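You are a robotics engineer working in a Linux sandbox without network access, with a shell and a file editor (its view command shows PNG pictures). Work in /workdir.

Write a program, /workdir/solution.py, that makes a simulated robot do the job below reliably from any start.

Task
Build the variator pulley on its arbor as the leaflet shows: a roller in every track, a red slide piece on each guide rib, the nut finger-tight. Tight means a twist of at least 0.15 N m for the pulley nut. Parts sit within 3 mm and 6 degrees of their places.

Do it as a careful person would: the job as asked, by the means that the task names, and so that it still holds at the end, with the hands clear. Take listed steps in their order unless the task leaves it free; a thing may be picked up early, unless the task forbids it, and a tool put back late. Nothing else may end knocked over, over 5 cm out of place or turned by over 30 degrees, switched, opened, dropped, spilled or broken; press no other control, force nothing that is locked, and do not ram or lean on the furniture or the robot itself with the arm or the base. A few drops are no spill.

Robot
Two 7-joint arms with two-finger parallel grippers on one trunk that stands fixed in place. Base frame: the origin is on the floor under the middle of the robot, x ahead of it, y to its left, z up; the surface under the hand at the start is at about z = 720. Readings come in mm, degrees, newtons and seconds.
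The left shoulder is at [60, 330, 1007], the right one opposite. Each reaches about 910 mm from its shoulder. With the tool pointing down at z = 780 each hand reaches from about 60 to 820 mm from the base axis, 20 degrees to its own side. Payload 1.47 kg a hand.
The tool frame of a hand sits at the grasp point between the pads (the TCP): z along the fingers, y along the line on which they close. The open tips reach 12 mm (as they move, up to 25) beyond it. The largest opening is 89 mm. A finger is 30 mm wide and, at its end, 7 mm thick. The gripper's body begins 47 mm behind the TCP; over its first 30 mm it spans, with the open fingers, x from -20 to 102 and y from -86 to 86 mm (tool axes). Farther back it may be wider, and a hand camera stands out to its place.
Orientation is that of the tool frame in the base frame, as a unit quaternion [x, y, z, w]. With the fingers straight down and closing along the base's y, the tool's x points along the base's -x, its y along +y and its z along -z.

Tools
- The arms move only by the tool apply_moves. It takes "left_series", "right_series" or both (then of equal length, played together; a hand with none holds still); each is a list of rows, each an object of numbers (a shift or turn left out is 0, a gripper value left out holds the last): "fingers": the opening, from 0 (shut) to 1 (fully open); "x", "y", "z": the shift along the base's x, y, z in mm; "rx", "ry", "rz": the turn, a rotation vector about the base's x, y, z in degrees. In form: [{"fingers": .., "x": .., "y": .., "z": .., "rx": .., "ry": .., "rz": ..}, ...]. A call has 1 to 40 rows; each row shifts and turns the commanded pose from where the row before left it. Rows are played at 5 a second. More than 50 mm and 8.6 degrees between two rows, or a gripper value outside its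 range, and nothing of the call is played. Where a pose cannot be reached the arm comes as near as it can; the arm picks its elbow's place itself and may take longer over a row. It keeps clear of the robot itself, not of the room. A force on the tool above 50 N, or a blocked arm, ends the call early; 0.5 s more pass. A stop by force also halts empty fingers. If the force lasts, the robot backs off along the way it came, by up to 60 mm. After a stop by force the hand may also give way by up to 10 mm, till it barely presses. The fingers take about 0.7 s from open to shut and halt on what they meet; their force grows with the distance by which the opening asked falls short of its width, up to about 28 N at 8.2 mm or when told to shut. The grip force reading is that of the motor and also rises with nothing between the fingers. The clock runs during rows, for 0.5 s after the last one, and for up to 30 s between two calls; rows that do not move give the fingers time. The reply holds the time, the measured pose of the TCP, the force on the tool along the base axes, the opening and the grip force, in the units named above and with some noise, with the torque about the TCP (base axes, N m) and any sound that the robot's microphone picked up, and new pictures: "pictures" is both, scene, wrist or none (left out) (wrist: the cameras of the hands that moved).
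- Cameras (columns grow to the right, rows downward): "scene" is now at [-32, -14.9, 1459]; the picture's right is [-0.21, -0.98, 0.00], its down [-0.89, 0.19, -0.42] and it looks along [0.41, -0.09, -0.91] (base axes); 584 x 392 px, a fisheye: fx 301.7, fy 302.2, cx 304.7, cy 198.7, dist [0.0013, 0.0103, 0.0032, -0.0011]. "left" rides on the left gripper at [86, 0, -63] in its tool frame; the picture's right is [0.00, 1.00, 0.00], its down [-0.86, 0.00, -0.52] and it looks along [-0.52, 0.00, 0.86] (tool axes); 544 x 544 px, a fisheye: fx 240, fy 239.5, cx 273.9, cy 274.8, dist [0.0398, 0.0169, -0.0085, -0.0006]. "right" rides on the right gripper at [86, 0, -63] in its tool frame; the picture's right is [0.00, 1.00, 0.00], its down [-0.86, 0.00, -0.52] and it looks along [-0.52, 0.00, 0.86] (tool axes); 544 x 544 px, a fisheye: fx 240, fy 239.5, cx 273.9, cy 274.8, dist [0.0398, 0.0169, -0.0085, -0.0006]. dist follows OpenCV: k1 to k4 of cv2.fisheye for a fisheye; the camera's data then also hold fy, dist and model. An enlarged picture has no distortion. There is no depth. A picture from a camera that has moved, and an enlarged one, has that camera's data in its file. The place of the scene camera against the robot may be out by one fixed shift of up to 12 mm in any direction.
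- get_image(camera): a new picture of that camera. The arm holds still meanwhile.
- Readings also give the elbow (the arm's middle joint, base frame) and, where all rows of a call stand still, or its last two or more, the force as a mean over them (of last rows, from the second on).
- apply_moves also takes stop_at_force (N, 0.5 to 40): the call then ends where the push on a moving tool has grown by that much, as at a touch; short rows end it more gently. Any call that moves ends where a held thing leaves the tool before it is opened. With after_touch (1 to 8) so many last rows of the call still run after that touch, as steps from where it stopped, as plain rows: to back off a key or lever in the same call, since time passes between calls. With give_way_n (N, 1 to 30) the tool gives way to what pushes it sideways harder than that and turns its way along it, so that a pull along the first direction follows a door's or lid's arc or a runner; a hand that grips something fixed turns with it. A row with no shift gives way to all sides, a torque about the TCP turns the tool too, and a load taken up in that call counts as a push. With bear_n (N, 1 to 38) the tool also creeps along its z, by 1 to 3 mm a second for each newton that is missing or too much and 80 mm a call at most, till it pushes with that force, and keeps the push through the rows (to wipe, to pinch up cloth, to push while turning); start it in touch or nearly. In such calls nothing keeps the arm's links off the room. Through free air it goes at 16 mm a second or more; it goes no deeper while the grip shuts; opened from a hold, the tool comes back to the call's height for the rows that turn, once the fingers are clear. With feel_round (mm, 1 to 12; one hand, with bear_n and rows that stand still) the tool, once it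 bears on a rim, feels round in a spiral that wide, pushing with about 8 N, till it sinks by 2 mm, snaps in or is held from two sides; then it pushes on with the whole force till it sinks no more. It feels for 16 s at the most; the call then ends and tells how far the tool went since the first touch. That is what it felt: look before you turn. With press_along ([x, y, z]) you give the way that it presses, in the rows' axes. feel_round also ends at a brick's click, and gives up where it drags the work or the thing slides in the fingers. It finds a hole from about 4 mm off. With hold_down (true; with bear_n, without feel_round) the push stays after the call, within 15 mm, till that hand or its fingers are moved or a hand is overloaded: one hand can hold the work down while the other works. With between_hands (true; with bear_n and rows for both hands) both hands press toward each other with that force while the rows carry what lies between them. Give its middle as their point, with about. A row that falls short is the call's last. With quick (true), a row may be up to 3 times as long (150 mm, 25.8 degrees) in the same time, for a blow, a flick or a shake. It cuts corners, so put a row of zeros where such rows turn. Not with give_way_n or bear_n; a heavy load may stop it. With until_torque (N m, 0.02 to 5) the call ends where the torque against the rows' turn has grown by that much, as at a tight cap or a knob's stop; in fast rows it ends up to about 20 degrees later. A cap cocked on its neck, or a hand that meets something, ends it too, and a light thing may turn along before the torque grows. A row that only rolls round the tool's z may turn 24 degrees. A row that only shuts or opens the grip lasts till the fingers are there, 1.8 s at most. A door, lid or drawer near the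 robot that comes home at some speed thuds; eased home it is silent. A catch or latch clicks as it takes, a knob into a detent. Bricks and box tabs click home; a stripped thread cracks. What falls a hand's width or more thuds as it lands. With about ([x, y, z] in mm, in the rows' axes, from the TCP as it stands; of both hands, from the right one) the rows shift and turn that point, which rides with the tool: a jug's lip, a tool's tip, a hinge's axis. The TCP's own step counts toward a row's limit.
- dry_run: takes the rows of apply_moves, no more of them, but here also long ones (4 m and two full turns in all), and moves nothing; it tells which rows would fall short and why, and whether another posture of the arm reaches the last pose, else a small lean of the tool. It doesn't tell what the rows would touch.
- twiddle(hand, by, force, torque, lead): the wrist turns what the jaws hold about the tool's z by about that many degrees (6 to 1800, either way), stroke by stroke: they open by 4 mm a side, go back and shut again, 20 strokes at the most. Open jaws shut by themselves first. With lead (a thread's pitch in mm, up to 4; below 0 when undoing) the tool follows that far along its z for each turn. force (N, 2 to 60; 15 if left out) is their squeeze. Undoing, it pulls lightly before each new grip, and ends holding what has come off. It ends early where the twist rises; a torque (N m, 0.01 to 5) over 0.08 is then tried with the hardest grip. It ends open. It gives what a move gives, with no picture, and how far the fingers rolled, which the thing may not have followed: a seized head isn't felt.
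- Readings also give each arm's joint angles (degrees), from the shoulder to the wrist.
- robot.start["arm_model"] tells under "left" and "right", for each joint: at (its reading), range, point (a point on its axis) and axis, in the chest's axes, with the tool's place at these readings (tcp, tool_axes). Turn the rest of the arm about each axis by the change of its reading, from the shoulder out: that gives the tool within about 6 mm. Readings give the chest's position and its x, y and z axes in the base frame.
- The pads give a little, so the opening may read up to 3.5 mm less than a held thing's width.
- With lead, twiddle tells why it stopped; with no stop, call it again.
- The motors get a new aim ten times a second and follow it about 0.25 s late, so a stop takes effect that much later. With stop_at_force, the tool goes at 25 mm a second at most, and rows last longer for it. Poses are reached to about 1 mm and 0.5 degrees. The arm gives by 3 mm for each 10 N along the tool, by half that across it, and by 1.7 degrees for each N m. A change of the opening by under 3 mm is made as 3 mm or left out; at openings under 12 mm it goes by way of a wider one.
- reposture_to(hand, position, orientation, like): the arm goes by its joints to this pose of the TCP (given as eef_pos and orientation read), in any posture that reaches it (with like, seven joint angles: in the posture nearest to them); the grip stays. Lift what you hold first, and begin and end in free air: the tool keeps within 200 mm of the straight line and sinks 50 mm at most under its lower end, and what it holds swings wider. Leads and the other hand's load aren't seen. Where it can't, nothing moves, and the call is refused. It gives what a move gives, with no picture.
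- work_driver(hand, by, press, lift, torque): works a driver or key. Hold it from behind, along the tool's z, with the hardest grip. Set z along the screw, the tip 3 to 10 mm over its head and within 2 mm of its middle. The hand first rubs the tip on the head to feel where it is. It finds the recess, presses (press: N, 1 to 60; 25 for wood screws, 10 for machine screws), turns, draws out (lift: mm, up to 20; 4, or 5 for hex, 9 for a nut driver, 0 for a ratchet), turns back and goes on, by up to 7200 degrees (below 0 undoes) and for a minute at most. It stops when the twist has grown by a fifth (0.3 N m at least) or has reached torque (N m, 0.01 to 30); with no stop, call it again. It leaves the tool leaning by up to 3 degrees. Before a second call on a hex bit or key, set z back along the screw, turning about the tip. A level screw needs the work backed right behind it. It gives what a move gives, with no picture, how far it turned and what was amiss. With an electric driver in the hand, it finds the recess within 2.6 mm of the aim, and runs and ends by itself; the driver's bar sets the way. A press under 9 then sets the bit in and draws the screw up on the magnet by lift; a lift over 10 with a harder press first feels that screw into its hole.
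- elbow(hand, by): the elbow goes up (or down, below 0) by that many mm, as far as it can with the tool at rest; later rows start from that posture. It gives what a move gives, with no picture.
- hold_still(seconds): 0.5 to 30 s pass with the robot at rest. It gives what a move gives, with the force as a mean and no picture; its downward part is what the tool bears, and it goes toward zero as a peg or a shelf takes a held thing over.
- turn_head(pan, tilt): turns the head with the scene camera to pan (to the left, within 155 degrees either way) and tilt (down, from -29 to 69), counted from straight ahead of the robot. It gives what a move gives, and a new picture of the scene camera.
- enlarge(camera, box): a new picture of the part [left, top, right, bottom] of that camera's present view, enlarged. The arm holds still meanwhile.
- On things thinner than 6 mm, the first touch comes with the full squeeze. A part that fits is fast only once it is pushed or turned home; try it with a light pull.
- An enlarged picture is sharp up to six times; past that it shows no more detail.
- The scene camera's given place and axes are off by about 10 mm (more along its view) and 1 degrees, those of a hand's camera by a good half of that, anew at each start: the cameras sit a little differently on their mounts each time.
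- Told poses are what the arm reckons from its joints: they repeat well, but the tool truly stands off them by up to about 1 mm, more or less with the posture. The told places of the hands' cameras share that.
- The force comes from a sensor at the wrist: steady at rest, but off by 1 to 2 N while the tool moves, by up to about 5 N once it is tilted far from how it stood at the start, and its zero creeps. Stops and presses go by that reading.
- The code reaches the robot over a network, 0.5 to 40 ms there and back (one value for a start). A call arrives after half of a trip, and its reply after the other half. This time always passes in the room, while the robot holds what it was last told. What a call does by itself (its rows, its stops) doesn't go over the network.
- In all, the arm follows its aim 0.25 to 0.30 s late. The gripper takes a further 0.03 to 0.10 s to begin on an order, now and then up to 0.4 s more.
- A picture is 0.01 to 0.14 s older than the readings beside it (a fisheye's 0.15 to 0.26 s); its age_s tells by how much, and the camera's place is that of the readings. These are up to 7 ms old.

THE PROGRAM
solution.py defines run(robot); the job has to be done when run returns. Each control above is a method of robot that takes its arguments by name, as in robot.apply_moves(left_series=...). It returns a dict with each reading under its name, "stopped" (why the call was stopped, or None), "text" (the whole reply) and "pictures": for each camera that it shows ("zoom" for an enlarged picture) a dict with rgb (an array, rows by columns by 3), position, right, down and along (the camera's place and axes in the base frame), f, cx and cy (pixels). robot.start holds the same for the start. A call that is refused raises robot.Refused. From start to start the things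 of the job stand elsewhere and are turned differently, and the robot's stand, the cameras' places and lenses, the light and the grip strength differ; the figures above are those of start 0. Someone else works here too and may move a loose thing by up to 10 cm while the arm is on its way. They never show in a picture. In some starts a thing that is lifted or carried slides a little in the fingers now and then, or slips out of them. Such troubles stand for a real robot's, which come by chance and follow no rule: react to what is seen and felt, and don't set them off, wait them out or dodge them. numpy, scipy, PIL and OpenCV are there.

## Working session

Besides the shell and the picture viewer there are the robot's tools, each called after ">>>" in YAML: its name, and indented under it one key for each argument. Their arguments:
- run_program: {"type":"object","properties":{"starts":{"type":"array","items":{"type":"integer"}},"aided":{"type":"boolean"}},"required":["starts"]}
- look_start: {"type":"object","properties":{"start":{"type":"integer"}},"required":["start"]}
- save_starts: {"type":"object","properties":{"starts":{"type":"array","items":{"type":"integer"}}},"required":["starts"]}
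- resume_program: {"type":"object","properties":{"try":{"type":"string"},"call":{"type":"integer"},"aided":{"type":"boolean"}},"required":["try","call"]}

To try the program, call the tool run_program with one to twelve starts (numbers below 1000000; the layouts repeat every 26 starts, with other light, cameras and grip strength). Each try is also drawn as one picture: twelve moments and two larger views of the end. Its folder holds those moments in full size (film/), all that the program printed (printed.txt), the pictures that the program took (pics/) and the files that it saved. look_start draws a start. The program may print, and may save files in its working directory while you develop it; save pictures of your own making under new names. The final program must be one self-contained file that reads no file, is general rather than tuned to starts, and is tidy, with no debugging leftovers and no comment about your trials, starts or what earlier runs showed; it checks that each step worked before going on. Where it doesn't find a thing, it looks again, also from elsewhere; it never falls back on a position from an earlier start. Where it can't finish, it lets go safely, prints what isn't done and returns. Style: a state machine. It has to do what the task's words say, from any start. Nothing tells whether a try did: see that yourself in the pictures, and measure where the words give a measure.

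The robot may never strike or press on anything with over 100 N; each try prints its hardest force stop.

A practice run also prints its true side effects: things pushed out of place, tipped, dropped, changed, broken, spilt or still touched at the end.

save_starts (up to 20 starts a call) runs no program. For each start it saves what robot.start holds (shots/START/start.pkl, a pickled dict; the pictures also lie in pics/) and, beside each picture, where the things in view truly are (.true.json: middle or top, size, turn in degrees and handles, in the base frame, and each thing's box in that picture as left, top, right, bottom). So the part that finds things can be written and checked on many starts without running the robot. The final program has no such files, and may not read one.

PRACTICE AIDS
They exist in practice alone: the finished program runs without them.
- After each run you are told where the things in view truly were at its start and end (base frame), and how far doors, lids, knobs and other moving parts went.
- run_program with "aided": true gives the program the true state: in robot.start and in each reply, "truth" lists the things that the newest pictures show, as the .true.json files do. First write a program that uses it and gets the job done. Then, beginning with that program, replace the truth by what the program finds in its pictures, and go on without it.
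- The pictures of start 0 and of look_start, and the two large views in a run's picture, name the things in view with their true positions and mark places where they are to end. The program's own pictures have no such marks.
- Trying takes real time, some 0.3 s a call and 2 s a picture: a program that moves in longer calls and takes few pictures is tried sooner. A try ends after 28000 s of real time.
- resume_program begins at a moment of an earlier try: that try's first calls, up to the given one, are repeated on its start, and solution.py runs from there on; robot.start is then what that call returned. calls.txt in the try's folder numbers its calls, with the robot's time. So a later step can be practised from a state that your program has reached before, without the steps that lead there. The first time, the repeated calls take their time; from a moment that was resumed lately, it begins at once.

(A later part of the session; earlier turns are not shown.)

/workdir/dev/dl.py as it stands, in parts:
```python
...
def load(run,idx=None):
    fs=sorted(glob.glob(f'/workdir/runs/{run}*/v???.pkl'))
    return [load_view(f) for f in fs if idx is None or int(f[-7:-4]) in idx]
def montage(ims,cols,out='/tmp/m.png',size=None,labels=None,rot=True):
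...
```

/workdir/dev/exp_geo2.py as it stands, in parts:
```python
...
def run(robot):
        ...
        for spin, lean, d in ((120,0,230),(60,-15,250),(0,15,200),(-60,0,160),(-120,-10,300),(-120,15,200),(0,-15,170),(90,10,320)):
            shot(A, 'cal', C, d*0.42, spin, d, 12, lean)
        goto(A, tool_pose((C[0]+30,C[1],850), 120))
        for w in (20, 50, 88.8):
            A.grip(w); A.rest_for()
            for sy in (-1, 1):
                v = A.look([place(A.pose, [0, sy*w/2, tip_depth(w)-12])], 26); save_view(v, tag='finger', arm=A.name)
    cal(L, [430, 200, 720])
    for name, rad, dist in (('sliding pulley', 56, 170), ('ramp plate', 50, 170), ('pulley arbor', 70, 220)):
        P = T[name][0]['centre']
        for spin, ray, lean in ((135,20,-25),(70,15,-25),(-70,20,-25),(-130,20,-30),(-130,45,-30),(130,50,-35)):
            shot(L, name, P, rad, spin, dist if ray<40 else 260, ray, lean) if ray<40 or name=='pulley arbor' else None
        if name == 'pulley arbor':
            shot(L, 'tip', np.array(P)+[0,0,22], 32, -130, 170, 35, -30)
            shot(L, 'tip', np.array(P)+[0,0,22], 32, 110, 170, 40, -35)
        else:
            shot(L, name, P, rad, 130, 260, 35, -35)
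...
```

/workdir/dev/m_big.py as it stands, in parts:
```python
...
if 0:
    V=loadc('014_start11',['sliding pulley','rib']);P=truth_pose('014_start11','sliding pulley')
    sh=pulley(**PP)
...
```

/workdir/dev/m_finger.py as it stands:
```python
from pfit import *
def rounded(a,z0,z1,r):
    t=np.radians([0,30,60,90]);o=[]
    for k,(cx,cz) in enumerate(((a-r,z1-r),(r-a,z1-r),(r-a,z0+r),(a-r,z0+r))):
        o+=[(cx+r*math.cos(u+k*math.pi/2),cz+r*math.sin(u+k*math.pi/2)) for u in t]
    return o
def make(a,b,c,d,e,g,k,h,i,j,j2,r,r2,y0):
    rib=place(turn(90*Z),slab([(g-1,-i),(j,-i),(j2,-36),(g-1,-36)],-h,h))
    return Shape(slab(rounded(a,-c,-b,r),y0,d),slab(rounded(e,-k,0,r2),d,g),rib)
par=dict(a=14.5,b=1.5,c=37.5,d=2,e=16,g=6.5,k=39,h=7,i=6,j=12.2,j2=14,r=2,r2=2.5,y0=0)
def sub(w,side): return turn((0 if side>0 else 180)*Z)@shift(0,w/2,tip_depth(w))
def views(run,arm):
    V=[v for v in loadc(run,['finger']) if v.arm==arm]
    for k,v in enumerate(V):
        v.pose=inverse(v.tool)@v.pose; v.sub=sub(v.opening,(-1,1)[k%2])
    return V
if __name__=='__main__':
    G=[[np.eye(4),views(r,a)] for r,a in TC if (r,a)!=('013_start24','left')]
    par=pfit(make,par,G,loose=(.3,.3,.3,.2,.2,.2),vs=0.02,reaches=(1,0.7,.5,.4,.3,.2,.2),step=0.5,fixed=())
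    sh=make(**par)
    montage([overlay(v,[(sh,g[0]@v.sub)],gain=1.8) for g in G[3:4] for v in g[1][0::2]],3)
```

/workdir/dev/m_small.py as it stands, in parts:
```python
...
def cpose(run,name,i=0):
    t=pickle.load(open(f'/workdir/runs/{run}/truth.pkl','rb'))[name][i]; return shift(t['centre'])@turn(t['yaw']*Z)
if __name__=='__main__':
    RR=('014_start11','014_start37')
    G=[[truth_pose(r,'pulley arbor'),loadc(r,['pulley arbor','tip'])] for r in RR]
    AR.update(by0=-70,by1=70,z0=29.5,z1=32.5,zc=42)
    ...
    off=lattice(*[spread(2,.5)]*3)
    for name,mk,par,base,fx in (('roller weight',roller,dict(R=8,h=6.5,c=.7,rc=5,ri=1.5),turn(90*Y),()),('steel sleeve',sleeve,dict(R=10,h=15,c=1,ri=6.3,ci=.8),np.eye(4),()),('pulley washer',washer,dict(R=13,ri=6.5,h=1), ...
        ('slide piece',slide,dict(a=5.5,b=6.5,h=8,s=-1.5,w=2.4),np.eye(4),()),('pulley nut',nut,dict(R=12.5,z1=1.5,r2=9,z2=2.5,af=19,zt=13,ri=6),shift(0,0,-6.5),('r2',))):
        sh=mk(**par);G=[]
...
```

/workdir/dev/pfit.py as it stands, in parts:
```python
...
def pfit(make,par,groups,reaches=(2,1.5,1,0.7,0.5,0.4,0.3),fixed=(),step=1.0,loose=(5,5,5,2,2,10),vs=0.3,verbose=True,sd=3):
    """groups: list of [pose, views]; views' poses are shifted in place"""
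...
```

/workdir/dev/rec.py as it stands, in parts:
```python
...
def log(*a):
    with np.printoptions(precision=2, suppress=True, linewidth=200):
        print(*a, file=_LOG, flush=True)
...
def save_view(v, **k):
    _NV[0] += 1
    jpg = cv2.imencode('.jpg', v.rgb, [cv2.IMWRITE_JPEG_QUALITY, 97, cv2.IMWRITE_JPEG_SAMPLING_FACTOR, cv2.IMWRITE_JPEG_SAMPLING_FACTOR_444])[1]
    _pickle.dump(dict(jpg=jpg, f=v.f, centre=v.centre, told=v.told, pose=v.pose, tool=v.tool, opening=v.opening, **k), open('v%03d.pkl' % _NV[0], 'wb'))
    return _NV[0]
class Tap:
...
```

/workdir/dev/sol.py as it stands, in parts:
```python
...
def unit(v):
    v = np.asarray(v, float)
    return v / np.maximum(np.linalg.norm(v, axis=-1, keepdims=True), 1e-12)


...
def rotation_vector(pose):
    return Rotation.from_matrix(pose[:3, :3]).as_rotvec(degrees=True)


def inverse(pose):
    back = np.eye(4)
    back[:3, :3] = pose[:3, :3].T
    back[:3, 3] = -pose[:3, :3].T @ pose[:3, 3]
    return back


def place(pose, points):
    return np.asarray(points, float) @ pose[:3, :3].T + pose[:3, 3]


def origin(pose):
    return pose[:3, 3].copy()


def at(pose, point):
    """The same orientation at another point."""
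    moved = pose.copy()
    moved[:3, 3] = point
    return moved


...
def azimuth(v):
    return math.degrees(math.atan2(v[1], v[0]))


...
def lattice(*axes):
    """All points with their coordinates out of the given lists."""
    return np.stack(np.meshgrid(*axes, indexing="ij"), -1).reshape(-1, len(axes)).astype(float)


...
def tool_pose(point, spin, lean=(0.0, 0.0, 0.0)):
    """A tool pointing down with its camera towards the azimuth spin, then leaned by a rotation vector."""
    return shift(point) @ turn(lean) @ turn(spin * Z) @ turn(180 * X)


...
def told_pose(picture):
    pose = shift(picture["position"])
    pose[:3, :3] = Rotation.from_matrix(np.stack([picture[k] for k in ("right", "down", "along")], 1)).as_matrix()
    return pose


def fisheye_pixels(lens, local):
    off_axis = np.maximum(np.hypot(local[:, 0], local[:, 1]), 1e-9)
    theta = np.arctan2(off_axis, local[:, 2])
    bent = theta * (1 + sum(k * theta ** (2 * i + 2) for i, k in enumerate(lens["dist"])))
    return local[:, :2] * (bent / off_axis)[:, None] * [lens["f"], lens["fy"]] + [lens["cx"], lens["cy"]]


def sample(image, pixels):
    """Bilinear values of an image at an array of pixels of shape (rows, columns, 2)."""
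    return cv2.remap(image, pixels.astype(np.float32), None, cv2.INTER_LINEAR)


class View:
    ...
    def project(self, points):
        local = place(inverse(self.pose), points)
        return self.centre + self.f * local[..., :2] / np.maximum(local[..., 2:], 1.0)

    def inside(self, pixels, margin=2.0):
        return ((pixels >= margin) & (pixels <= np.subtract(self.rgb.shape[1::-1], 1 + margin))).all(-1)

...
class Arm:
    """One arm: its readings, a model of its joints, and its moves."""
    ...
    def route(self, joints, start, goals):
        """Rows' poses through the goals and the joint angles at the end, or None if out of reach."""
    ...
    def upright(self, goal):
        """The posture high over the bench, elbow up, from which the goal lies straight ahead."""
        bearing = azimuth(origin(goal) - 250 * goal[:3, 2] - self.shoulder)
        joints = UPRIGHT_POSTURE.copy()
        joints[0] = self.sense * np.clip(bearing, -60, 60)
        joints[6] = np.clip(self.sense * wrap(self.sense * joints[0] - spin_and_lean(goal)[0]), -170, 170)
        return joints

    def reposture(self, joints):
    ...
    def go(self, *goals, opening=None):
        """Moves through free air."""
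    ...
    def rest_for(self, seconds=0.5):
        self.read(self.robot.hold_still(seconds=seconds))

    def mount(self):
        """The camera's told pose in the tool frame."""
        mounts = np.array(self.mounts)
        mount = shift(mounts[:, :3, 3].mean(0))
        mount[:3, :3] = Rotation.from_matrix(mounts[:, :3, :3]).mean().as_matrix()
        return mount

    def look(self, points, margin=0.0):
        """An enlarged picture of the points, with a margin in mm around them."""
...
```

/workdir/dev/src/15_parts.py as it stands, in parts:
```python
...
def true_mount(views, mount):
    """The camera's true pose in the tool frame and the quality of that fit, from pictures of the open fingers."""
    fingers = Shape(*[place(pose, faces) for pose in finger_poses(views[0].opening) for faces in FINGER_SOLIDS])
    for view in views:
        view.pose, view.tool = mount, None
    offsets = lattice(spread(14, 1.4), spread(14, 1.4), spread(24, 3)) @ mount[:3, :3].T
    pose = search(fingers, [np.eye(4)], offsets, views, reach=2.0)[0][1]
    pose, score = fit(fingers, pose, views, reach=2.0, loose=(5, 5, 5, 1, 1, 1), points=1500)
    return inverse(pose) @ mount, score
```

View /tmp/m.png

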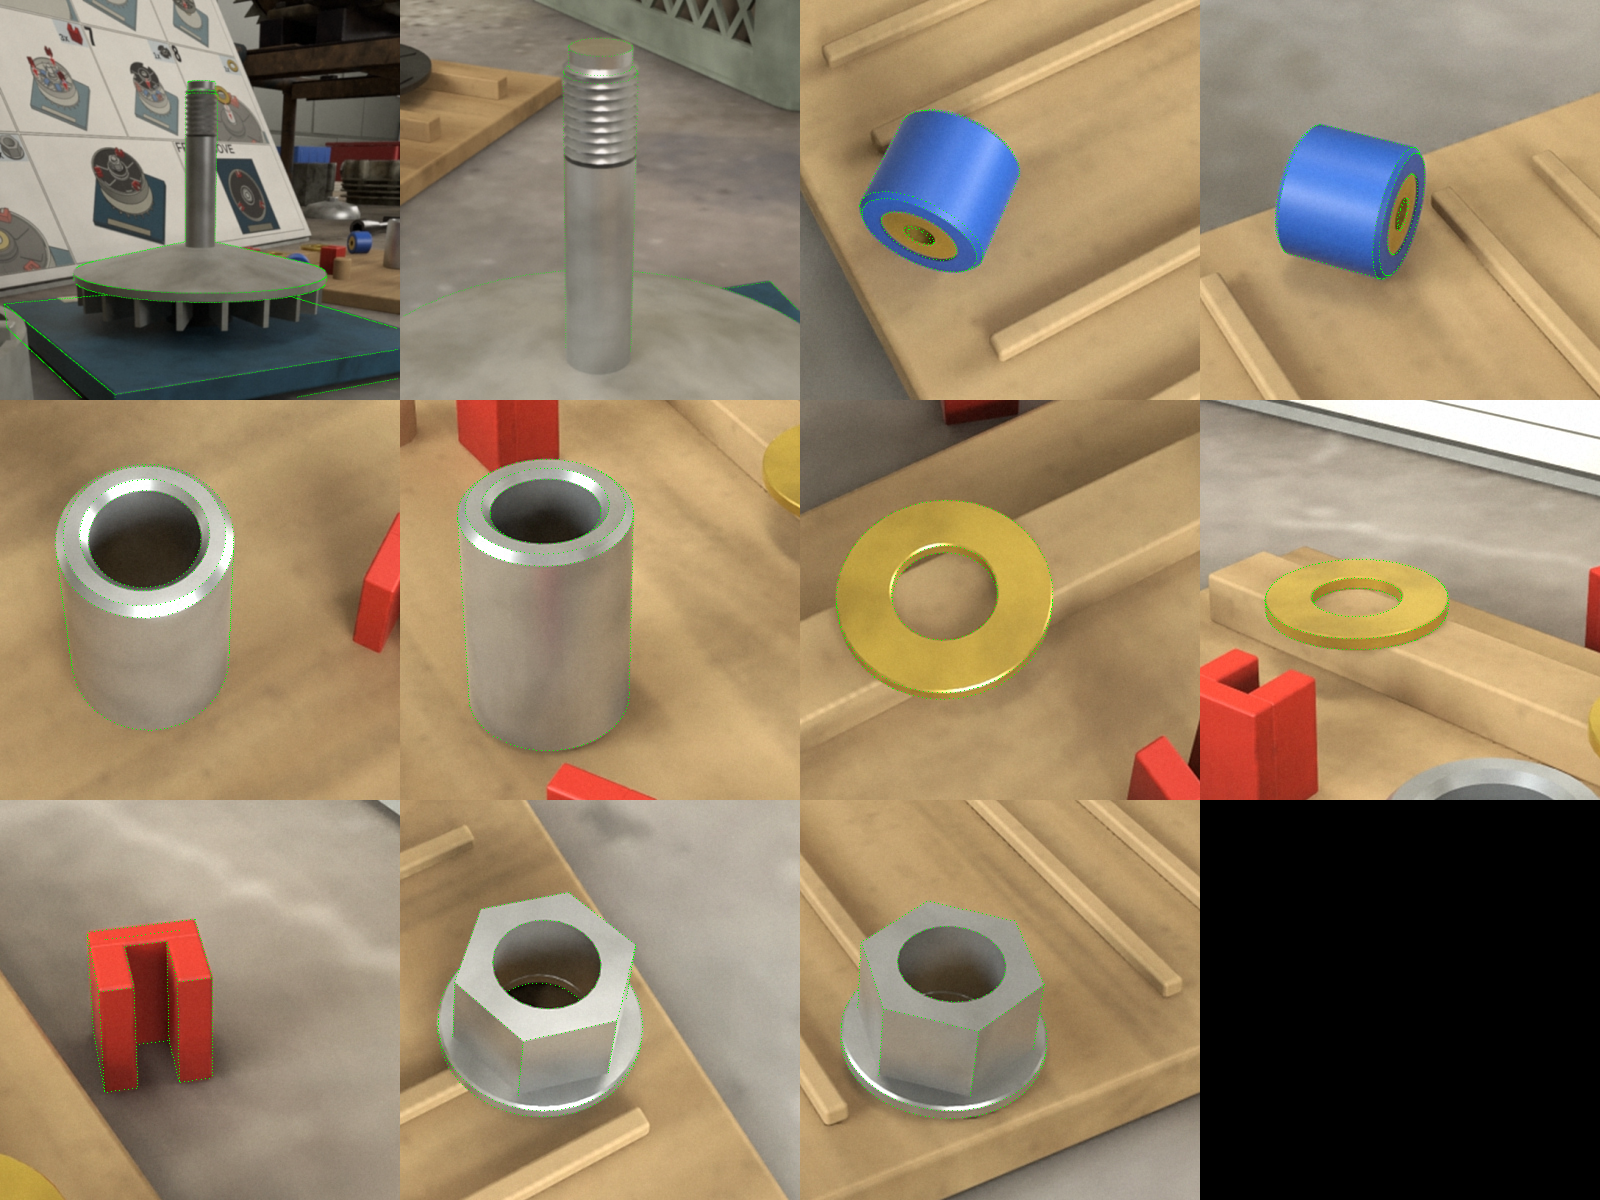

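```bash
cd /workdir
cat > dev/exp_survey.py <<'E'
def eye_pose(arm, point, spin, dist, a, b, lean=(0,0,0)):
    pose = tool_pose((0,0,0), spin, lean)
    d = pose[:3,:3] @ unit([-math.tan(math.radians(a)), math.tan(math.radians(b)), 1])
    return at(pose, np.array(point) - dist*d - pose[:3,:3] @ origin(arm.mount()))
def run(robot):
    robot = Tap(robot)
    L, R = Arm(robot, 'left'), Arm(robot, 'right')
    TT = {}
    def note():
        for t in robot.truth: TT[t['name'], tuple(t['centre'])] = t
    for A, s in ((L, 1), (R, -1)):
        A.spin = 120*s
        A.home = tool_pose((400, 430*s, 1000), A.spin)
    order = (L, R) if L.pose[1,3] + R.pose[1,3] < 0 else (R, L)
    for A in order: A.reposture(A.upright(A.home)); A.go(A.home)
    for A in order:
        A.rest_for()
        V = [A.look([place(A.pose, [0, sy*44, -4])], 38) for sy in (-1, 1)]
        for v in V: save_view(v, tag='finger', arm=A.name)
        M, sc = true_mount(V, A.mount()); A.mount_error = inverse(A.mount()) @ M
        log(A.name, origin(A.mount_error), rotation_vector(A.mount_error), sc)
    r = robot.turn_head(pan=0, tilt=50); note()
    _pickle.dump(r['pictures']['scene'], open('scene.pkl', 'wb'))
    ay = [t for t in TT.values() if t['name'] == 'pulley arbor'][0]['centre'][1]
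    for A in (L, R):
        k = 0
        for y in np.arange(-595, 700, 170):
            if (y > 0) != (A is L) or not -440 < y - ay < 420: continue
            k += 1
            for x in (450, 620, 790)[::(-1)**(k+1)]:
                try: A.go(eye_pose(A, (x, y, 728), A.spin*1.25, 350, 18, 0))
                except Trouble as e: log(e); continue
                A.rest_for(); v = A.look([(x, y, 728)], 118); note(); save_view(v, tag='tile', arm=A.name, P=(x, y, 728))
        A.go(A.home)
    for A in (L, R):
        for t in list(TT.values()):
            P = np.array(t['centre'])
            if (P[1] > 0) != (A is L) or t['name'] not in ('pulley nut', 'steel sleeve', 'roller weight', 'slide piece', 'pulley washer', 'sliding pulley', 'ramp plate', 'pulley arbor'): continue
            big = t['size'][0] > 50
            for b in (-20, 20):
                for tilt in (0, 10, 20):
                    out = unit((P - A.shoulder) * [1, 1, 0])
                    g = eye_pose(A, P, azimuth(out) + A.spin*1.15, 250 if big else 225, 25, b, tilt*np.cross(-Z, out))
                    if A.route(A.joints, A.pose, [g]): break
                try: A.go(g)
                except Trouble as e: log(e); continue
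                A.rest_for(); v = A.look([P], 80 if big else 45); save_view(v, tag=t['name'], arm=A.name, P=P, t=t, truth=robot.truth)
        A.go(A.home)
    _pickle.dump(list(TT.values()), open('truth.pkl', 'wb'))
E
python3 dev/build.py dev/rec.py dev/exp_survey.py
```

```text
(no output)
```

>>> run_program:
  starts: [0,3,5,7,9,13,18,20]
  aided: true

```text
start 0: the program ran to its end; ended at 131 s after 129 calls; force stops 0; side effects: none; picture: runs/015_start0/film.png
truly, at the start (base frame, mm): pulley arbor middle [721.0, -94.0, 769.0], turned 95.0 degrees; pulley washer middle [784.0, -261.0, 737.0], turned -102.0 degrees; pulley washer middle [773.0, -315.0, 737.0], turned -102.0 degrees; steel sleeve middle [639.0, -229.0, 745.0], turned 80.0 degrees; sliding pulley middle [663.0, 201.0, 746.0], turned -115.0 degrees; roller weight middle [597.0, -271.0, 738.0], turned 170.0 degrees; roller weight middle [540.0, -379.0, 728.0], turned -126.0 degrees; roller weight middle [602.0, -302.0, 736.0], turned -102.0 degrees; roller weight middle [687.0, -353.0, 736.0], turned 104.0 degrees; roller weight middle [558.0, -274.0, 736.0], turned -108.0 degrees; roller weight middle [680.0, -271.0, 736.0], turned 159.0 degrees; slide piece middle [768.0, -201.0, 725.0], turned 79.0 degrees; slide piece middle [730.0, -336.0, 736.0], turned 113.0 degrees; slide piece middle [739.0, -373.0, 736.0], turned 65.0 degrees; ramp plate middle [814.0, 148.0, 741.0], turned -80.0 degrees; pulley nut middle [788.0, -398.0, 732.0], turned 69.0 degrees
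truly, at the end (base frame, mm): pulley arbor middle [721.0, -94.0, 769.0], turned 95.0 degrees; pulley washer middle [773.0, -315.0, 737.0], turned -102.0 degrees; steel sleeve middle [639.0, -229.0, 745.0], turned 80.0 degrees; sliding pulley middle [663.0, 201.0, 746.0], turned -115.0 degrees; roller weight middle [597.0, -271.0, 738.0], turned 170.0 degrees; roller weight middle [540.0, -379.0, 728.0], turned -126.0 degrees; roller weight middle [602.0, -302.0, 736.0], turned -102.0 degrees; roller weight middle [687.0, -353.0, 736.0], turned 104.0 degrees; roller weight middle [558.0, -274.0, 736.0], turned -108.0 degrees; roller weight middle [680.0, -271.0, 736.0], turned 159.0 degrees; slide piece middle [768.0, -201.0, 725.0], turned 79.0 degrees; slide piece middle [730.0, -336.0, 736.0], turned 113.0 degrees; slide piece middle [739.0, -373.0, 736.0], turned 65.0 degrees; ramp plate middle [814.0, 148.0, 741.0], turned -80.0 degrees; pulley nut middle [788.0, -398.0, 732.0], turned 69.0 degrees; plaster flake middle [569.0, 498.0, 721.0], turned -51.0 degrees

start 3: the program ran to its end; ended at 160 s after 131 calls; force stops 0; side effects: none; picture: runs/015_start3/film.png
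truly, at the start (base frame, mm): pulley arbor middle [669.0, 101.0, 769.0], turned -82.0 degrees; pulley washer middle [785.0, -51.0, 737.0], turned -84.0 degrees; pulley washer middle [791.0, -106.0, 737.0], turned -84.0 degrees; steel sleeve middle [671.0, -147.0, 743.0], turned 83.0 degrees; sliding pulley middle [562.0, 286.0, 748.0], turned 90.0 degrees; roller weight middle [795.0, 8.0, 726.0], turned -87.0 degrees; roller weight middle [618.0, -156.0, 736.0], turned -66.0 degrees; roller weight middle [642.0, -109.0, 736.0], turned -84.0 degrees; roller weight middle [623.0, -228.0, 726.0], turned 112.0 degrees; roller weight middle [748.0, -103.0, 736.0], turned -137.0 degrees; roller weight middle [599.0, -40.0, 736.0], turned -172.0 degrees; slide piece middle [743.0, -138.0, 736.0], turned 110.0 degrees; slide piece middle [552.0, -81.0, 725.0], turned 24.0 degrees; ramp plate middle [726.0, 292.0, 741.0], turned -103.0 degrees; pulley nut middle [562.0, -128.0, 732.0], turned -127.0 degrees; pulley board middle [664.0, 307.0, 728.0], turned -103.0 degrees
truly, at the end (base frame, mm): pulley arbor middle [588.0, 88.0, 769.0], turned -85.0 degrees; pulley washer middle [785.0, -51.0, 737.0], turned -84.0 degrees; pulley washer middle [791.0, -106.0, 737.0], turned -84.0 degrees; steel sleeve middle [671.0, -147.0, 743.0], turned 83.0 degrees; sliding pulley middle [562.0, 286.0, 748.0], turned 90.0 degrees; roller weight middle [795.0, 8.0, 726.0], turned -87.0 degrees; roller weight middle [618.0, -156.0, 736.0], turned -66.0 degrees; roller weight middle [642.0, -109.0, 736.0], turned -84.0 degrees; roller weight middle [623.0, -228.0, 726.0], turned 112.0 degrees; roller weight middle [748.0, -103.0, 736.0], turned -137.0 degrees; roller weight middle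 [599.0, -40.0, 736.0], turned -172.0 degrees; slide piece middle [743.0, -138.0, 736.0], turned 110.0 degrees; slide piece middle [552.0, -81.0, 725.0], turned 24.0 degrees; ramp plate middle [726.0, 292.0, 741.0], turned -103.0 degrees; pulley nut middle [562.0, -128.0, 732.0], turned -127.0 degrees; plaster flake middle [362.0, 615.0, 721.0], turned -34.0 degrees

start 5: the program ran to its end; ended at 131 s after 123 calls; force stops 0; side effects: none; picture: runs/015_start5/film.png
truly, at the start (base frame, mm): pulley arbor middle [684.0, -135.0, 769.0], turned -153.0 degrees; pulley washer middle [760.0, -316.0, 737.0], turned -102.0 degrees; pulley washer middle [748.0, -369.0, 737.0], turned -102.0 degrees; steel sleeve middle [489.0, -379.0, 730.0], turned -103.0 degrees; sliding pulley middle [616.0, 135.0, 739.0], turned -118.0 degrees; roller weight middle [800.0, -307.0, 728.0], turned -35.0 degrees; roller weight middle [568.0, -221.0, 728.0], turned -116.0 degrees; roller weight middle [590.0, -444.0, 728.0], turned 170.0 degrees; roller weight middle [545.0, -432.0, 726.0], turned 99.0 degrees; roller weight middle [742.0, -430.0, 736.0], turned -3.0 degrees; roller weight middle [671.0, -405.0, 736.0], turned 122.0 degrees; slide piece middle [689.0, -344.0, 736.0], turned -137.0 degrees; slide piece middle [536.0, -353.0, 737.0], turned -58.0 degrees; ramp plate middle [808.0, 65.0, 741.0], turned -107.0 degrees; pulley nut middle [646.0, -448.0, 731.0], turned -81.0 degrees; oil filler plug middle [748.0, -715.0, 1005.0], turned -102.0 degrees
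truly, at the end (base frame, mm): pulley arbor middle [684.0, -135.0, 769.0], turned -153.0 degrees; pulley washer middle [760.0, -316.0, 737.0], turned -102.0 degrees; pulley washer middle [748.0, -369.0, 737.0], turned -102.0 degrees; steel sleeve middle [489.0, -379.0, 730.0], turned -103.0 degrees; sliding pulley middle [616.0, 135.0, 739.0], turned -118.0 degrees; roller weight middle [800.0, -307.0, 728.0], turned -35.0 degrees; roller weight middle [568.0, -221.0, 728.0], turned -116.0 degrees; roller weight middle [590.0, -444.0, 728.0], turned 170.0 degrees; roller weight middle [545.0, -432.0, 726.0], turned 99.0 degrees; roller weight middle [742.0, -430.0, 736.0], turned -3.0 degrees; roller weight middle [671.0, -405.0, 736.0], turned 122.0 degrees; slide piece middle [689.0, -344.0, 736.0], turned -137.0 degrees; slide piece middle [536.0, -353.0, 737.0], turned -58.0 degrees; slide piece middle [790.0, -350.0, 728.0], turned -158.0 degrees; ramp plate middle [808.0, 65.0, 741.0], turned -107.0 degrees; pulley nut middle [646.0, -448.0, 731.0], turned -81.0 degrees

start 7: the program ran to its end; ended at 130 s after 129 calls; force stops 0; side effects: none; picture: runs/015_start7/film.png
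truly, at the start (base frame, mm): pulley arbor middle [697.0, -95.0, 769.0], turned 141.0 degrees; pulley washer middle [731.0, -309.0, 737.0], turned -103.0 degrees; steel sleeve middle [595.0, -394.0, 730.0], turned 165.0 degrees; sliding pulley middle [645.0, 145.0, 744.0], turned 103.0 degrees; roller weight middle [756.0, -360.0, 728.0], turned -83.0 degrees; roller weight middle [545.0, -242.0, 737.0], turned -78.0 degrees; roller weight middle [498.0, -370.0, 726.0], turned -40.0 degrees; roller weight middle [552.0, -298.0, 736.0], turned 77.0 degrees; roller weight middle [632.0, -294.0, 736.0], turned -93.0 degrees; roller weight middle [690.0, -301.0, 736.0], turned 160.0 degrees; slide piece middle [555.0, -352.0, 737.0], turned 7.0 degrees; slide piece middle [524.0, -281.0, 738.0], turned 72.0 degrees; slide piece middle [709.0, -366.0, 736.0], turned 81.0 degrees; ramp plate middle [818.0, 177.0, 741.0], turned -80.0 degrees; pulley nut middle [662.0, -379.0, 734.0], turned 85.0 degrees; oil filler plug middle [725.0, -654.0, 1005.0], turned -103.0 degrees
truly, at the end (base frame, mm): pulley arbor middle [697.0, -95.0, 769.0], turned 141.0 degrees; pulley washer middle [744.0, -255.0, 737.0], turned -103.0 degrees; pulley washer middle [731.0, -309.0, 737.0], turned -103.0 degrees; steel sleeve middle [595.0, -394.0, 730.0], turned 165.0 degrees; sliding pulley middle [645.0, 145.0, 744.0], turned 103.0 degrees; roller weight middle [756.0, -360.0, 728.0], turned -83.0 degrees; roller weight middle [545.0, -242.0, 737.0], turned -78.0 degrees; roller weight middle [498.0, -370.0, 726.0], turned -40.0 degrees; roller weight middle [552.0, -298.0, 736.0], turned 77.0 degrees; roller weight middle [632.0, -294.0, 736.0], turned -93.0 degrees; roller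 weight middle [690.0, -301.0, 736.0], turned 160.0 degrees; slide piece middle [555.0, -352.0, 737.0], turned 7.0 degrees; slide piece middle [524.0, -281.0, 738.0], turned 72.0 degrees; slide piece middle [709.0, -366.0, 736.0], turned 81.0 degrees; ramp plate middle [818.0, 177.0, 741.0], turned -80.0 degrees; pulley nut middle [662.0, -379.0, 734.0], turned 85.0 degrees

start 9: the program ran to its end; ended at 144 s after 129 calls; force stops 0; side effects: none; picture: runs/015_start9/film.png
truly, at the start (base frame, mm): pulley arbor middle [685.0, 208.0, 769.0], turned -162.0 degrees; pulley washer middle [748.0, 45.0, 737.0], turned -97.0 degrees; pulley washer middle [741.0, -9.0, 737.0], turned -97.0 degrees; steel sleeve middle [750.0, -73.0, 743.0], turned 29.0 degrees; sliding pulley middle [598.0, 438.0, 744.0], turned 121.0 degrees; roller weight middle [599.0, 52.0, 737.0], turned -38.0 degrees; roller weight middle [594.0, -11.0, 737.0], turned -69.0 degrees; roller weight middle [631.0, 58.0, 736.0], turned 21.0 degrees; roller weight middle [504.0, -22.0, 728.0], turned -15.0 degrees; roller weight middle [675.0, 26.0, 736.0], turned 121.0 degrees; roller weight middle [644.0, -30.0, 736.0], turned 86.0 degrees; slide piece middle [514.0, 89.0, 725.0], turned -133.0 degrees; slide piece middle [679.0, 57.0, 736.0], turned 53.0 degrees; slide piece middle [588.0, 100.0, 736.0], turned 78.0 degrees; ramp plate middle [770.0, 418.0, 741.0], turned -96.0 degrees; pulley nut middle [582.0, -92.0, 730.0], turned -28.0 degrees
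truly, at the end (base frame, mm): pulley arbor middle [685.0, 208.0, 769.0], turned -162.0 degrees; pulley washer middle [748.0, 45.0, 737.0], turned -97.0 degrees; steel sleeve middle [750.0, -73.0, 743.0], turned 29.0 degrees; sliding pulley middle [598.0, 438.0, 744.0], turned 121.0 degrees; roller weight middle [599.0, 52.0, 737.0], turned -38.0 degrees; roller weight middle [594.0, -11.0, 737.0], turned -69.0 degrees; roller weight middle [631.0, 58.0, 736.0], turned 21.0 degrees; roller weight middle [504.0, -22.0, 728.0], turned -15.0 degrees; roller weight middle [675.0, 26.0, 736.0], turned 121.0 degrees; roller weight middle [644.0, -30.0, 736.0], turned 86.0 degrees; slide piece middle [514.0, 89.0, 725.0], turned -133.0 degrees; slide piece middle [679.0, 57.0, 736.0], turned 53.0 degrees; slide piece middle [588.0, 100.0, 736.0], turned 78.0 degrees; ramp plate middle [770.0, 418.0, 741.0], turned -96.0 degrees; pulley nut middle [582.0, -92.0, 730.0], turned -28.0 degrees; cover bolt middle [747.0, -459.0, 915.0], turned -76.0 degrees

start 13: the program ran to its end; ended at 145 s after 129 calls; force stops 0; side effects: none; picture: runs/015_start13/film.png
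truly, at the start (base frame, mm): pulley arbor middle [682.0, 347.0, 769.0], turned 88.0 degrees; pulley washer middle [757.0, 184.0, 737.0], turned -79.0 degrees; pulley washer middle [767.0, 130.0, 737.0], turned -79.0 degrees; steel sleeve middle [727.0, 88.0, 743.0], turned -163.0 degrees; sliding pulley middle [461.0, 448.0, 739.0], turned 79.0 degrees; roller weight middle [591.0, 48.0, 738.0], turned 174.0 degrees; roller weight middle [697.0, 135.0, 736.0], turned 64.0 degrees; roller weight middle [718.0, 16.0, 728.0], turned 104.0 degrees; roller weight middle [492.0, 51.0, 728.0], turned 94.0 degrees; roller weight middle [537.0, 203.0, 728.0], turned -175.0 degrees; roller weight middle [520.0, 117.0, 726.0], turned 11.0 degrees; slide piece middle [609.0, 226.0, 726.0], turned 175.0 degrees; slide piece middle [698.0, 43.0, 736.0], turned 5.0 degrees; slide piece middle [644.0, 141.0, 736.0], turned -81.0 degrees; ramp plate middle [656.0, 527.0, 741.0], turned -79.0 degrees; pulley nut middle [777.0, 73.0, 734.0], turned 44.0 degrees
truly, at the end (base frame, mm): pulley arbor middle [682.0, 347.0, 769.0], turned 88.0 degrees; pulley washer middle [757.0, 184.0, 737.0], turned -79.0 degrees; pulley washer middle [767.0, 130.0, 737.0], turned -79.0 degrees; steel sleeve middle [727.0, 88.0, 743.0], turned -163.0 degrees; sliding pulley middle [461.0, 448.0, 739.0], turned 79.0 degrees; roller weight middle [591.0, 48.0, 738.0], turned 174.0 degrees; roller weight middle [697.0, 135.0, 736.0], turned 64.0 degrees; roller weight middle [718.0, 16.0, 728.0], turned 104.0 degrees; roller weight middle [492.0, 51.0, 728.0], turned 94.0 degrees; roller weight middle [537.0, 203.0, 728.0], turned -175.0 degrees; roller weight middle [520.0, 117.0, 726.0],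 turned 11.0 degrees; slide piece middle [609.0, 226.0, 726.0], turned 175.0 degrees; slide piece middle [698.0, 43.0, 736.0], turned 5.0 degrees; slide piece middle [644.0, 141.0, 736.0], turned -81.0 degrees; ramp plate middle [656.0, 527.0, 741.0], turned -79.0 degrees; pulley nut middle [777.0, 73.0, 734.0], turned 44.0 degrees

start 18: the program ran to its end; ended at 138 s after 129 calls; force stops 0; side effects: none; picture: runs/015_start18/film.png
truly, at the start (base frame, mm): pulley arbor middle [758.0, -6.0, 769.0], turned -68.0 degrees; pulley washer middle [774.0, -160.0, 737.0], turned -92.0 degrees; pulley washer middle [771.0, -215.0, 737.0], turned -92.0 degrees; steel sleeve middle [770.0, -273.0, 743.0], turned -25.0 degrees; sliding pulley middle [567.0, 270.0, 740.0], turned 23.0 degrees; roller weight middle [600.0, -290.0, 736.0], turned 100.0 degrees; roller weight middle [544.0, -306.0, 728.0], turned 122.0 degrees; roller weight middle [629.0, -316.0, 726.0], turned -61.0 degrees; roller weight middle [581.0, -126.0, 737.0], turned -117.0 degrees; roller weight middle [476.0, -221.0, 728.0], turned -88.0 degrees; roller weight middle [676.0, -139.0, 736.0], turned 101.0 degrees; slide piece middle [716.0, -204.0, 736.0], turned -26.0 degrees; slide piece middle [757.0, -318.0, 726.0], turned 176.0 degrees; slide piece middle [641.0, -134.0, 738.0], turned -27.0 degrees; ramp plate middle [775.0, 224.0, 741.0], turned -80.0 degrees; pulley nut middle [578.0, -162.0, 737.0], turned -95.0 degrees
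truly, at the end (base frame, mm): pulley arbor middle [758.0, -6.0, 769.0], turned -68.0 degrees; pulley washer middle [774.0, -160.0, 737.0], turned -92.0 degrees; pulley washer middle [771.0, -215.0, 737.0], turned -92.0 degrees; steel sleeve middle [770.0, -273.0, 743.0], turned -25.0 degrees; sliding pulley middle [567.0, 270.0, 740.0], turned 23.0 degrees; roller weight middle [600.0, -290.0, 736.0], turned 100.0 degrees; roller weight middle [544.0, -306.0, 728.0], turned 122.0 degrees; roller weight middle [629.0, -316.0, 726.0], turned -61.0 degrees; roller weight middle [581.0, -126.0, 737.0], turned -117.0 degrees; roller weight middle [476.0, -221.0, 728.0], turned -88.0 degrees; roller weight middle [676.0, -139.0, 736.0], turned 101.0 degrees; slide piece middle [716.0, -204.0, 736.0], turned -26.0 degrees; slide piece middle [757.0, -318.0, 726.0], turned 176.0 degrees; slide piece middle [641.0, -134.0, 738.0], turned -27.0 degrees; ramp plate middle [775.0, 224.0, 741.0], turned -80.0 degrees; pulley nut middle [578.0, -162.0, 737.0], turned -95.0 degrees

start 20: the program ran to its end; ended at 138 s after 129 calls; force stops 0; side effects: none; picture: runs/015_start20/film.png
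truly, at the start (base frame, mm): pulley arbor middle [682.0, 16.0, 769.0], turned -70.0 degrees; pulley washer middle [713.0, -140.0, 737.0], turned -96.0 degrees; pulley washer middle [707.0, -195.0, 737.0], turned -96.0 degrees; steel sleeve middle [663.0, -185.0, 743.0], turned -10.0 degrees; sliding pulley middle [585.0, 264.0, 741.0], turned -11.0 degrees; roller weight middle [467.0, -103.0, 728.0], turned 108.0 degrees; roller weight middle [658.0, -238.0, 736.0], turned 159.0 degrees; roller weight middle [567.0, -284.0, 728.0], turned 125.0 degrees; roller weight middle [528.0, -102.0, 738.0], turned 29.0 degrees; roller weight middle [586.0, -166.0, 736.0], turned -123.0 degrees; roller weight middle [692.0, -261.0, 736.0], turned 143.0 degrees; slide piece middle [636.0, -111.0, 736.0], turned -19.0 degrees; slide piece middle [649.0, -292.0, 728.0], turned 119.0 degrees; slide piece middle [559.0, -205.0, 738.0], turned 89.0 degrees; ramp plate middle [783.0, 248.0, 741.0], turned -93.0 degrees; pulley nut middle [733.0, -264.0, 731.0], turned -27.0 degrees
truly, at the end (base frame, mm): pulley arbor middle [682.0, 16.0, 769.0], turned -70.0 degrees; pulley washer middle [713.0, -140.0, 737.0], turned -96.0 degrees; pulley washer middle [707.0, -195.0, 737.0], turned -96.0 degrees; steel sleeve middle [663.0, -185.0, 743.0], turned -10.0 degrees; sliding pulley middle [585.0, 264.0, 741.0], turned -11.0 degrees; roller weight middle [467.0, -103.0, 728.0], turned 108.0 degrees; roller weight middle [658.0, -238.0, 736.0], turned 159.0 degrees; roller weight middle [567.0, -284.0, 728.0], turned 125.0 degrees; roller weight middle [528.0, -102.0, 738.0], turned 29.0 degrees; roller weight middle [586.0, -166.0, 736.0], turned -123.0 degrees; roller weight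 middle [692.0, -261.0, 736.0], turned 143.0 degrees; slide piece middle [636.0, -111.0, 736.0], turned -19.0 degrees; slide piece middle [649.0, -292.0, 728.0], turned 119.0 degrees; slide piece middle [559.0, -205.0, 738.0], turned 89.0 degrees; ramp plate middle [783.0, 248.0, 741.0], turned -93.0 degrees; pulley nut middle [733.0, -264.0, 731.0], turned -27.0 degrees
```

```bash
cd /workdir
cd dev && python3 - <<'E'
from dl import *
ims=[]
for s in (0,3,5,7,9,13,18,20):
    V=[v for v in load(f'015_start{s}/..//015_start{s}') if v.tag=='tile']
    cy=np.mean([v.P[1] for v in V])
    xs=np.arange(1000,250,-1.);ys=np.arange(cy+520,cy-520,-1.)[:1040]
    G=lattice(xs,ys,[724]).reshape(len(xs),len(ys),3);M=np.zeros(G.shape,np.uint8);best=np.full(G.shape[:2],1e9)
    for v in V:
        u=v.project(G);d=np.abs(u-272).max(-1);m=v.inside(u)&(d<best);M[m]=sample(v.rgb,u)[m];best[m]=d[m]
    for x in range(300,1000,100): cv2.putText(M,'-%d'%x,(0,1000-x+8),0,.8,(255,255,0),2)
    for y in range(-600,900,200): cv2.putText(M,'|%d'%y,(int(cy+520-y),745),0,.8,(255,255,0),2)
    ims.append(M)
montage(ims,3,size=640,rot=False,labels=(0,3,5,7,9,13,18,20))
E
```

```text
(no output)
```

View /tmp/m.png

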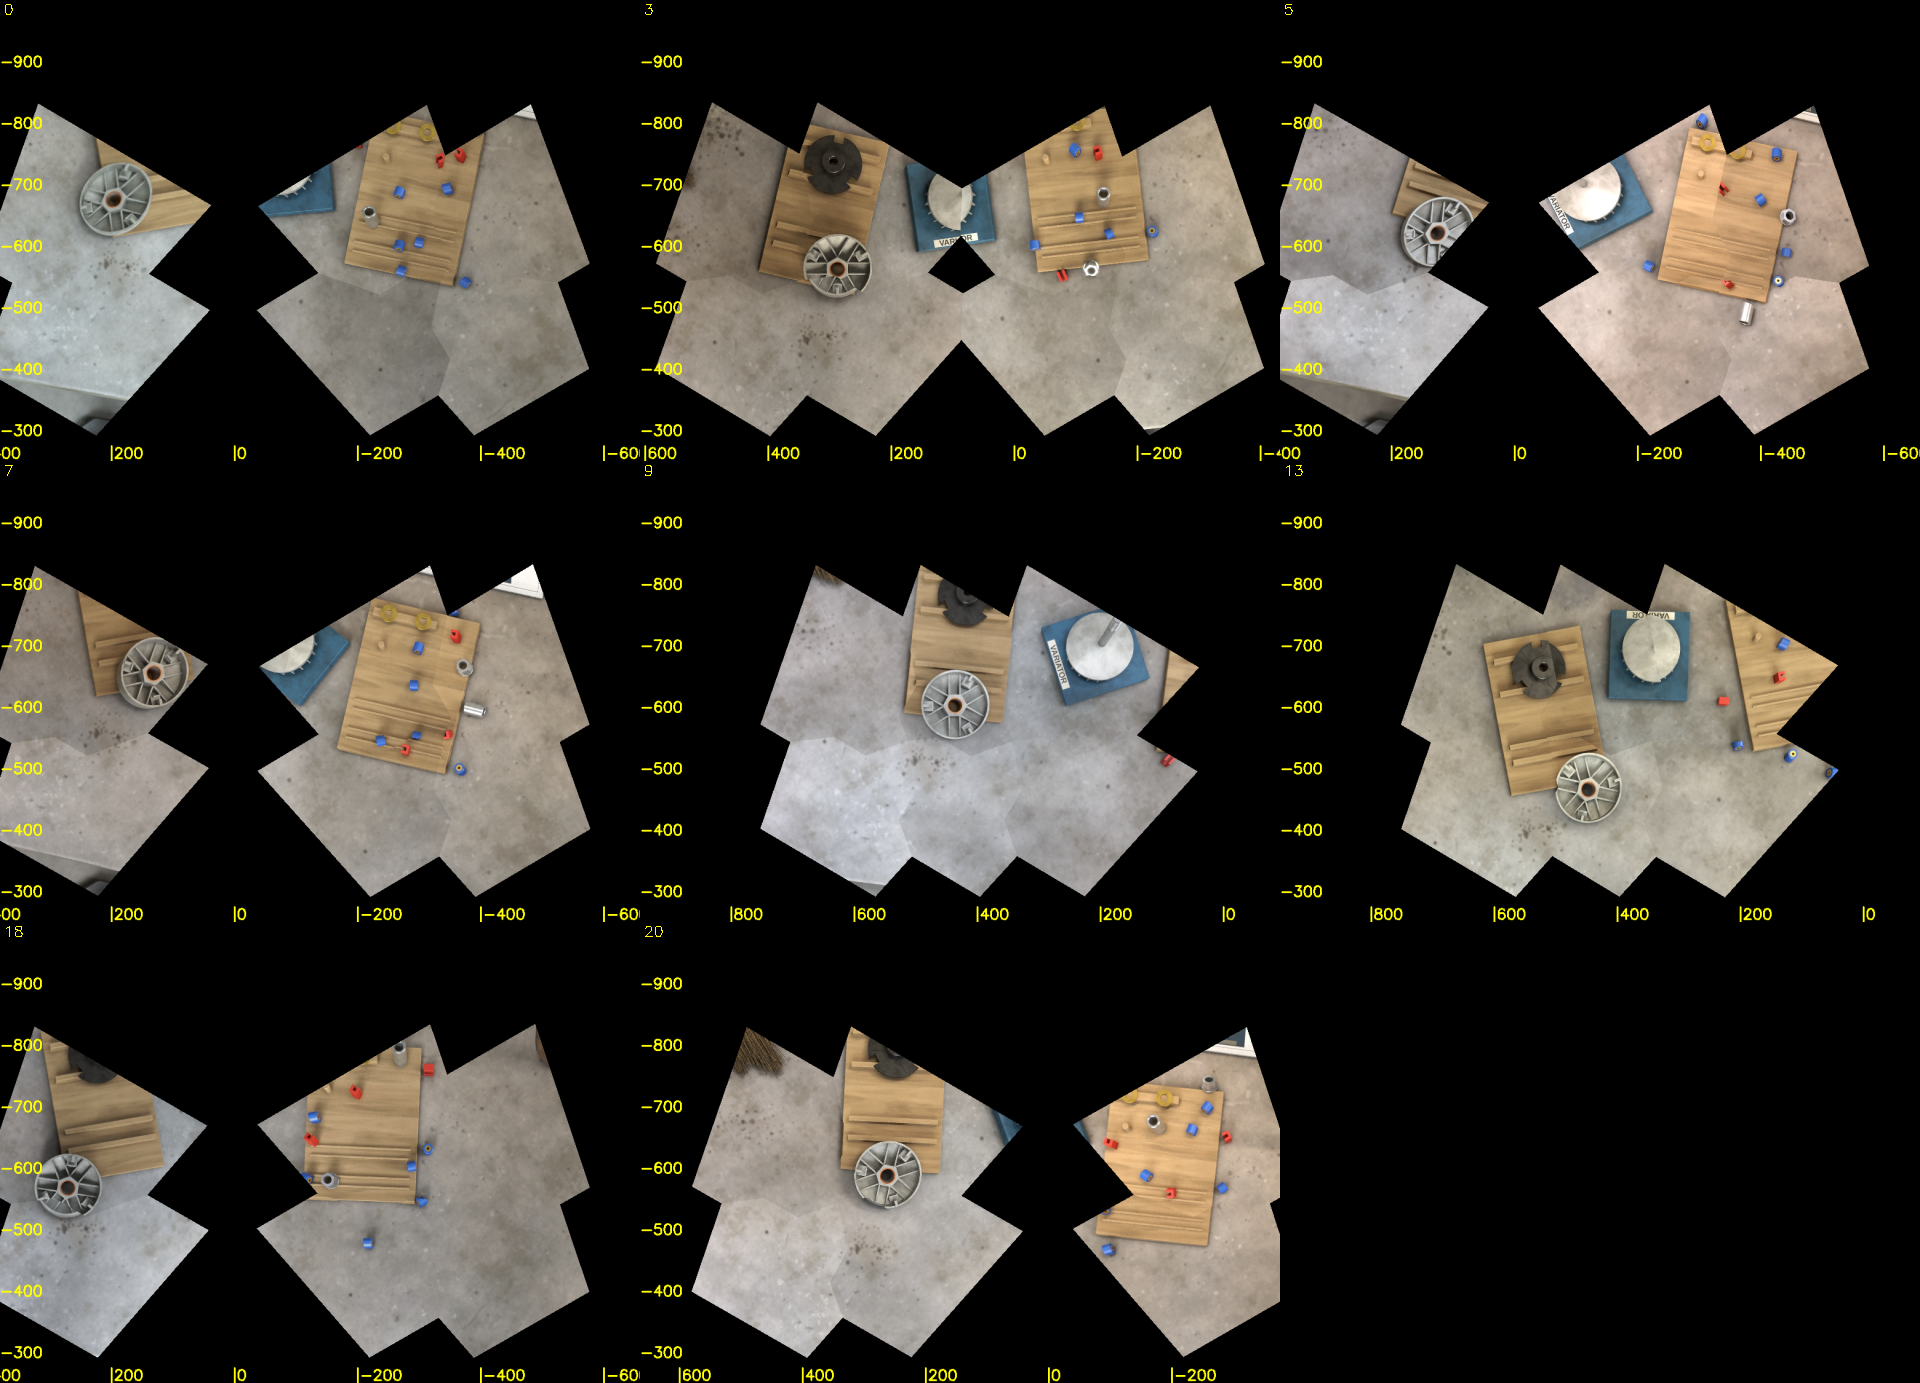

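```bash
cd /workdir/dev && python3 - <<'E'
from dl import *
ims=[]
S=(5,9,13,18)
for s in S:
    p=pickle.load(open(f'../runs/015_start{s}/scene.pkl','rb'));k=1.6
    im=cv2.resize(p['rgb'],None,fx=k,fy=k,interpolation=cv2.INTER_CUBIC)
    for P in lattice(range(400,1001,100),range(-700,701,100),[720]):
        u=fisheye_pixels(p,place(inverse(told_pose(p)),[P]))[0]*k
        cv2.circle(im,tuple(u.astype(int)),2,(255,255,0) if P[1] else (255,0,0),-1)
    ims.append(im)
montage(ims,2,rot=False,labels=S)
E
```

```text
(no output)
```

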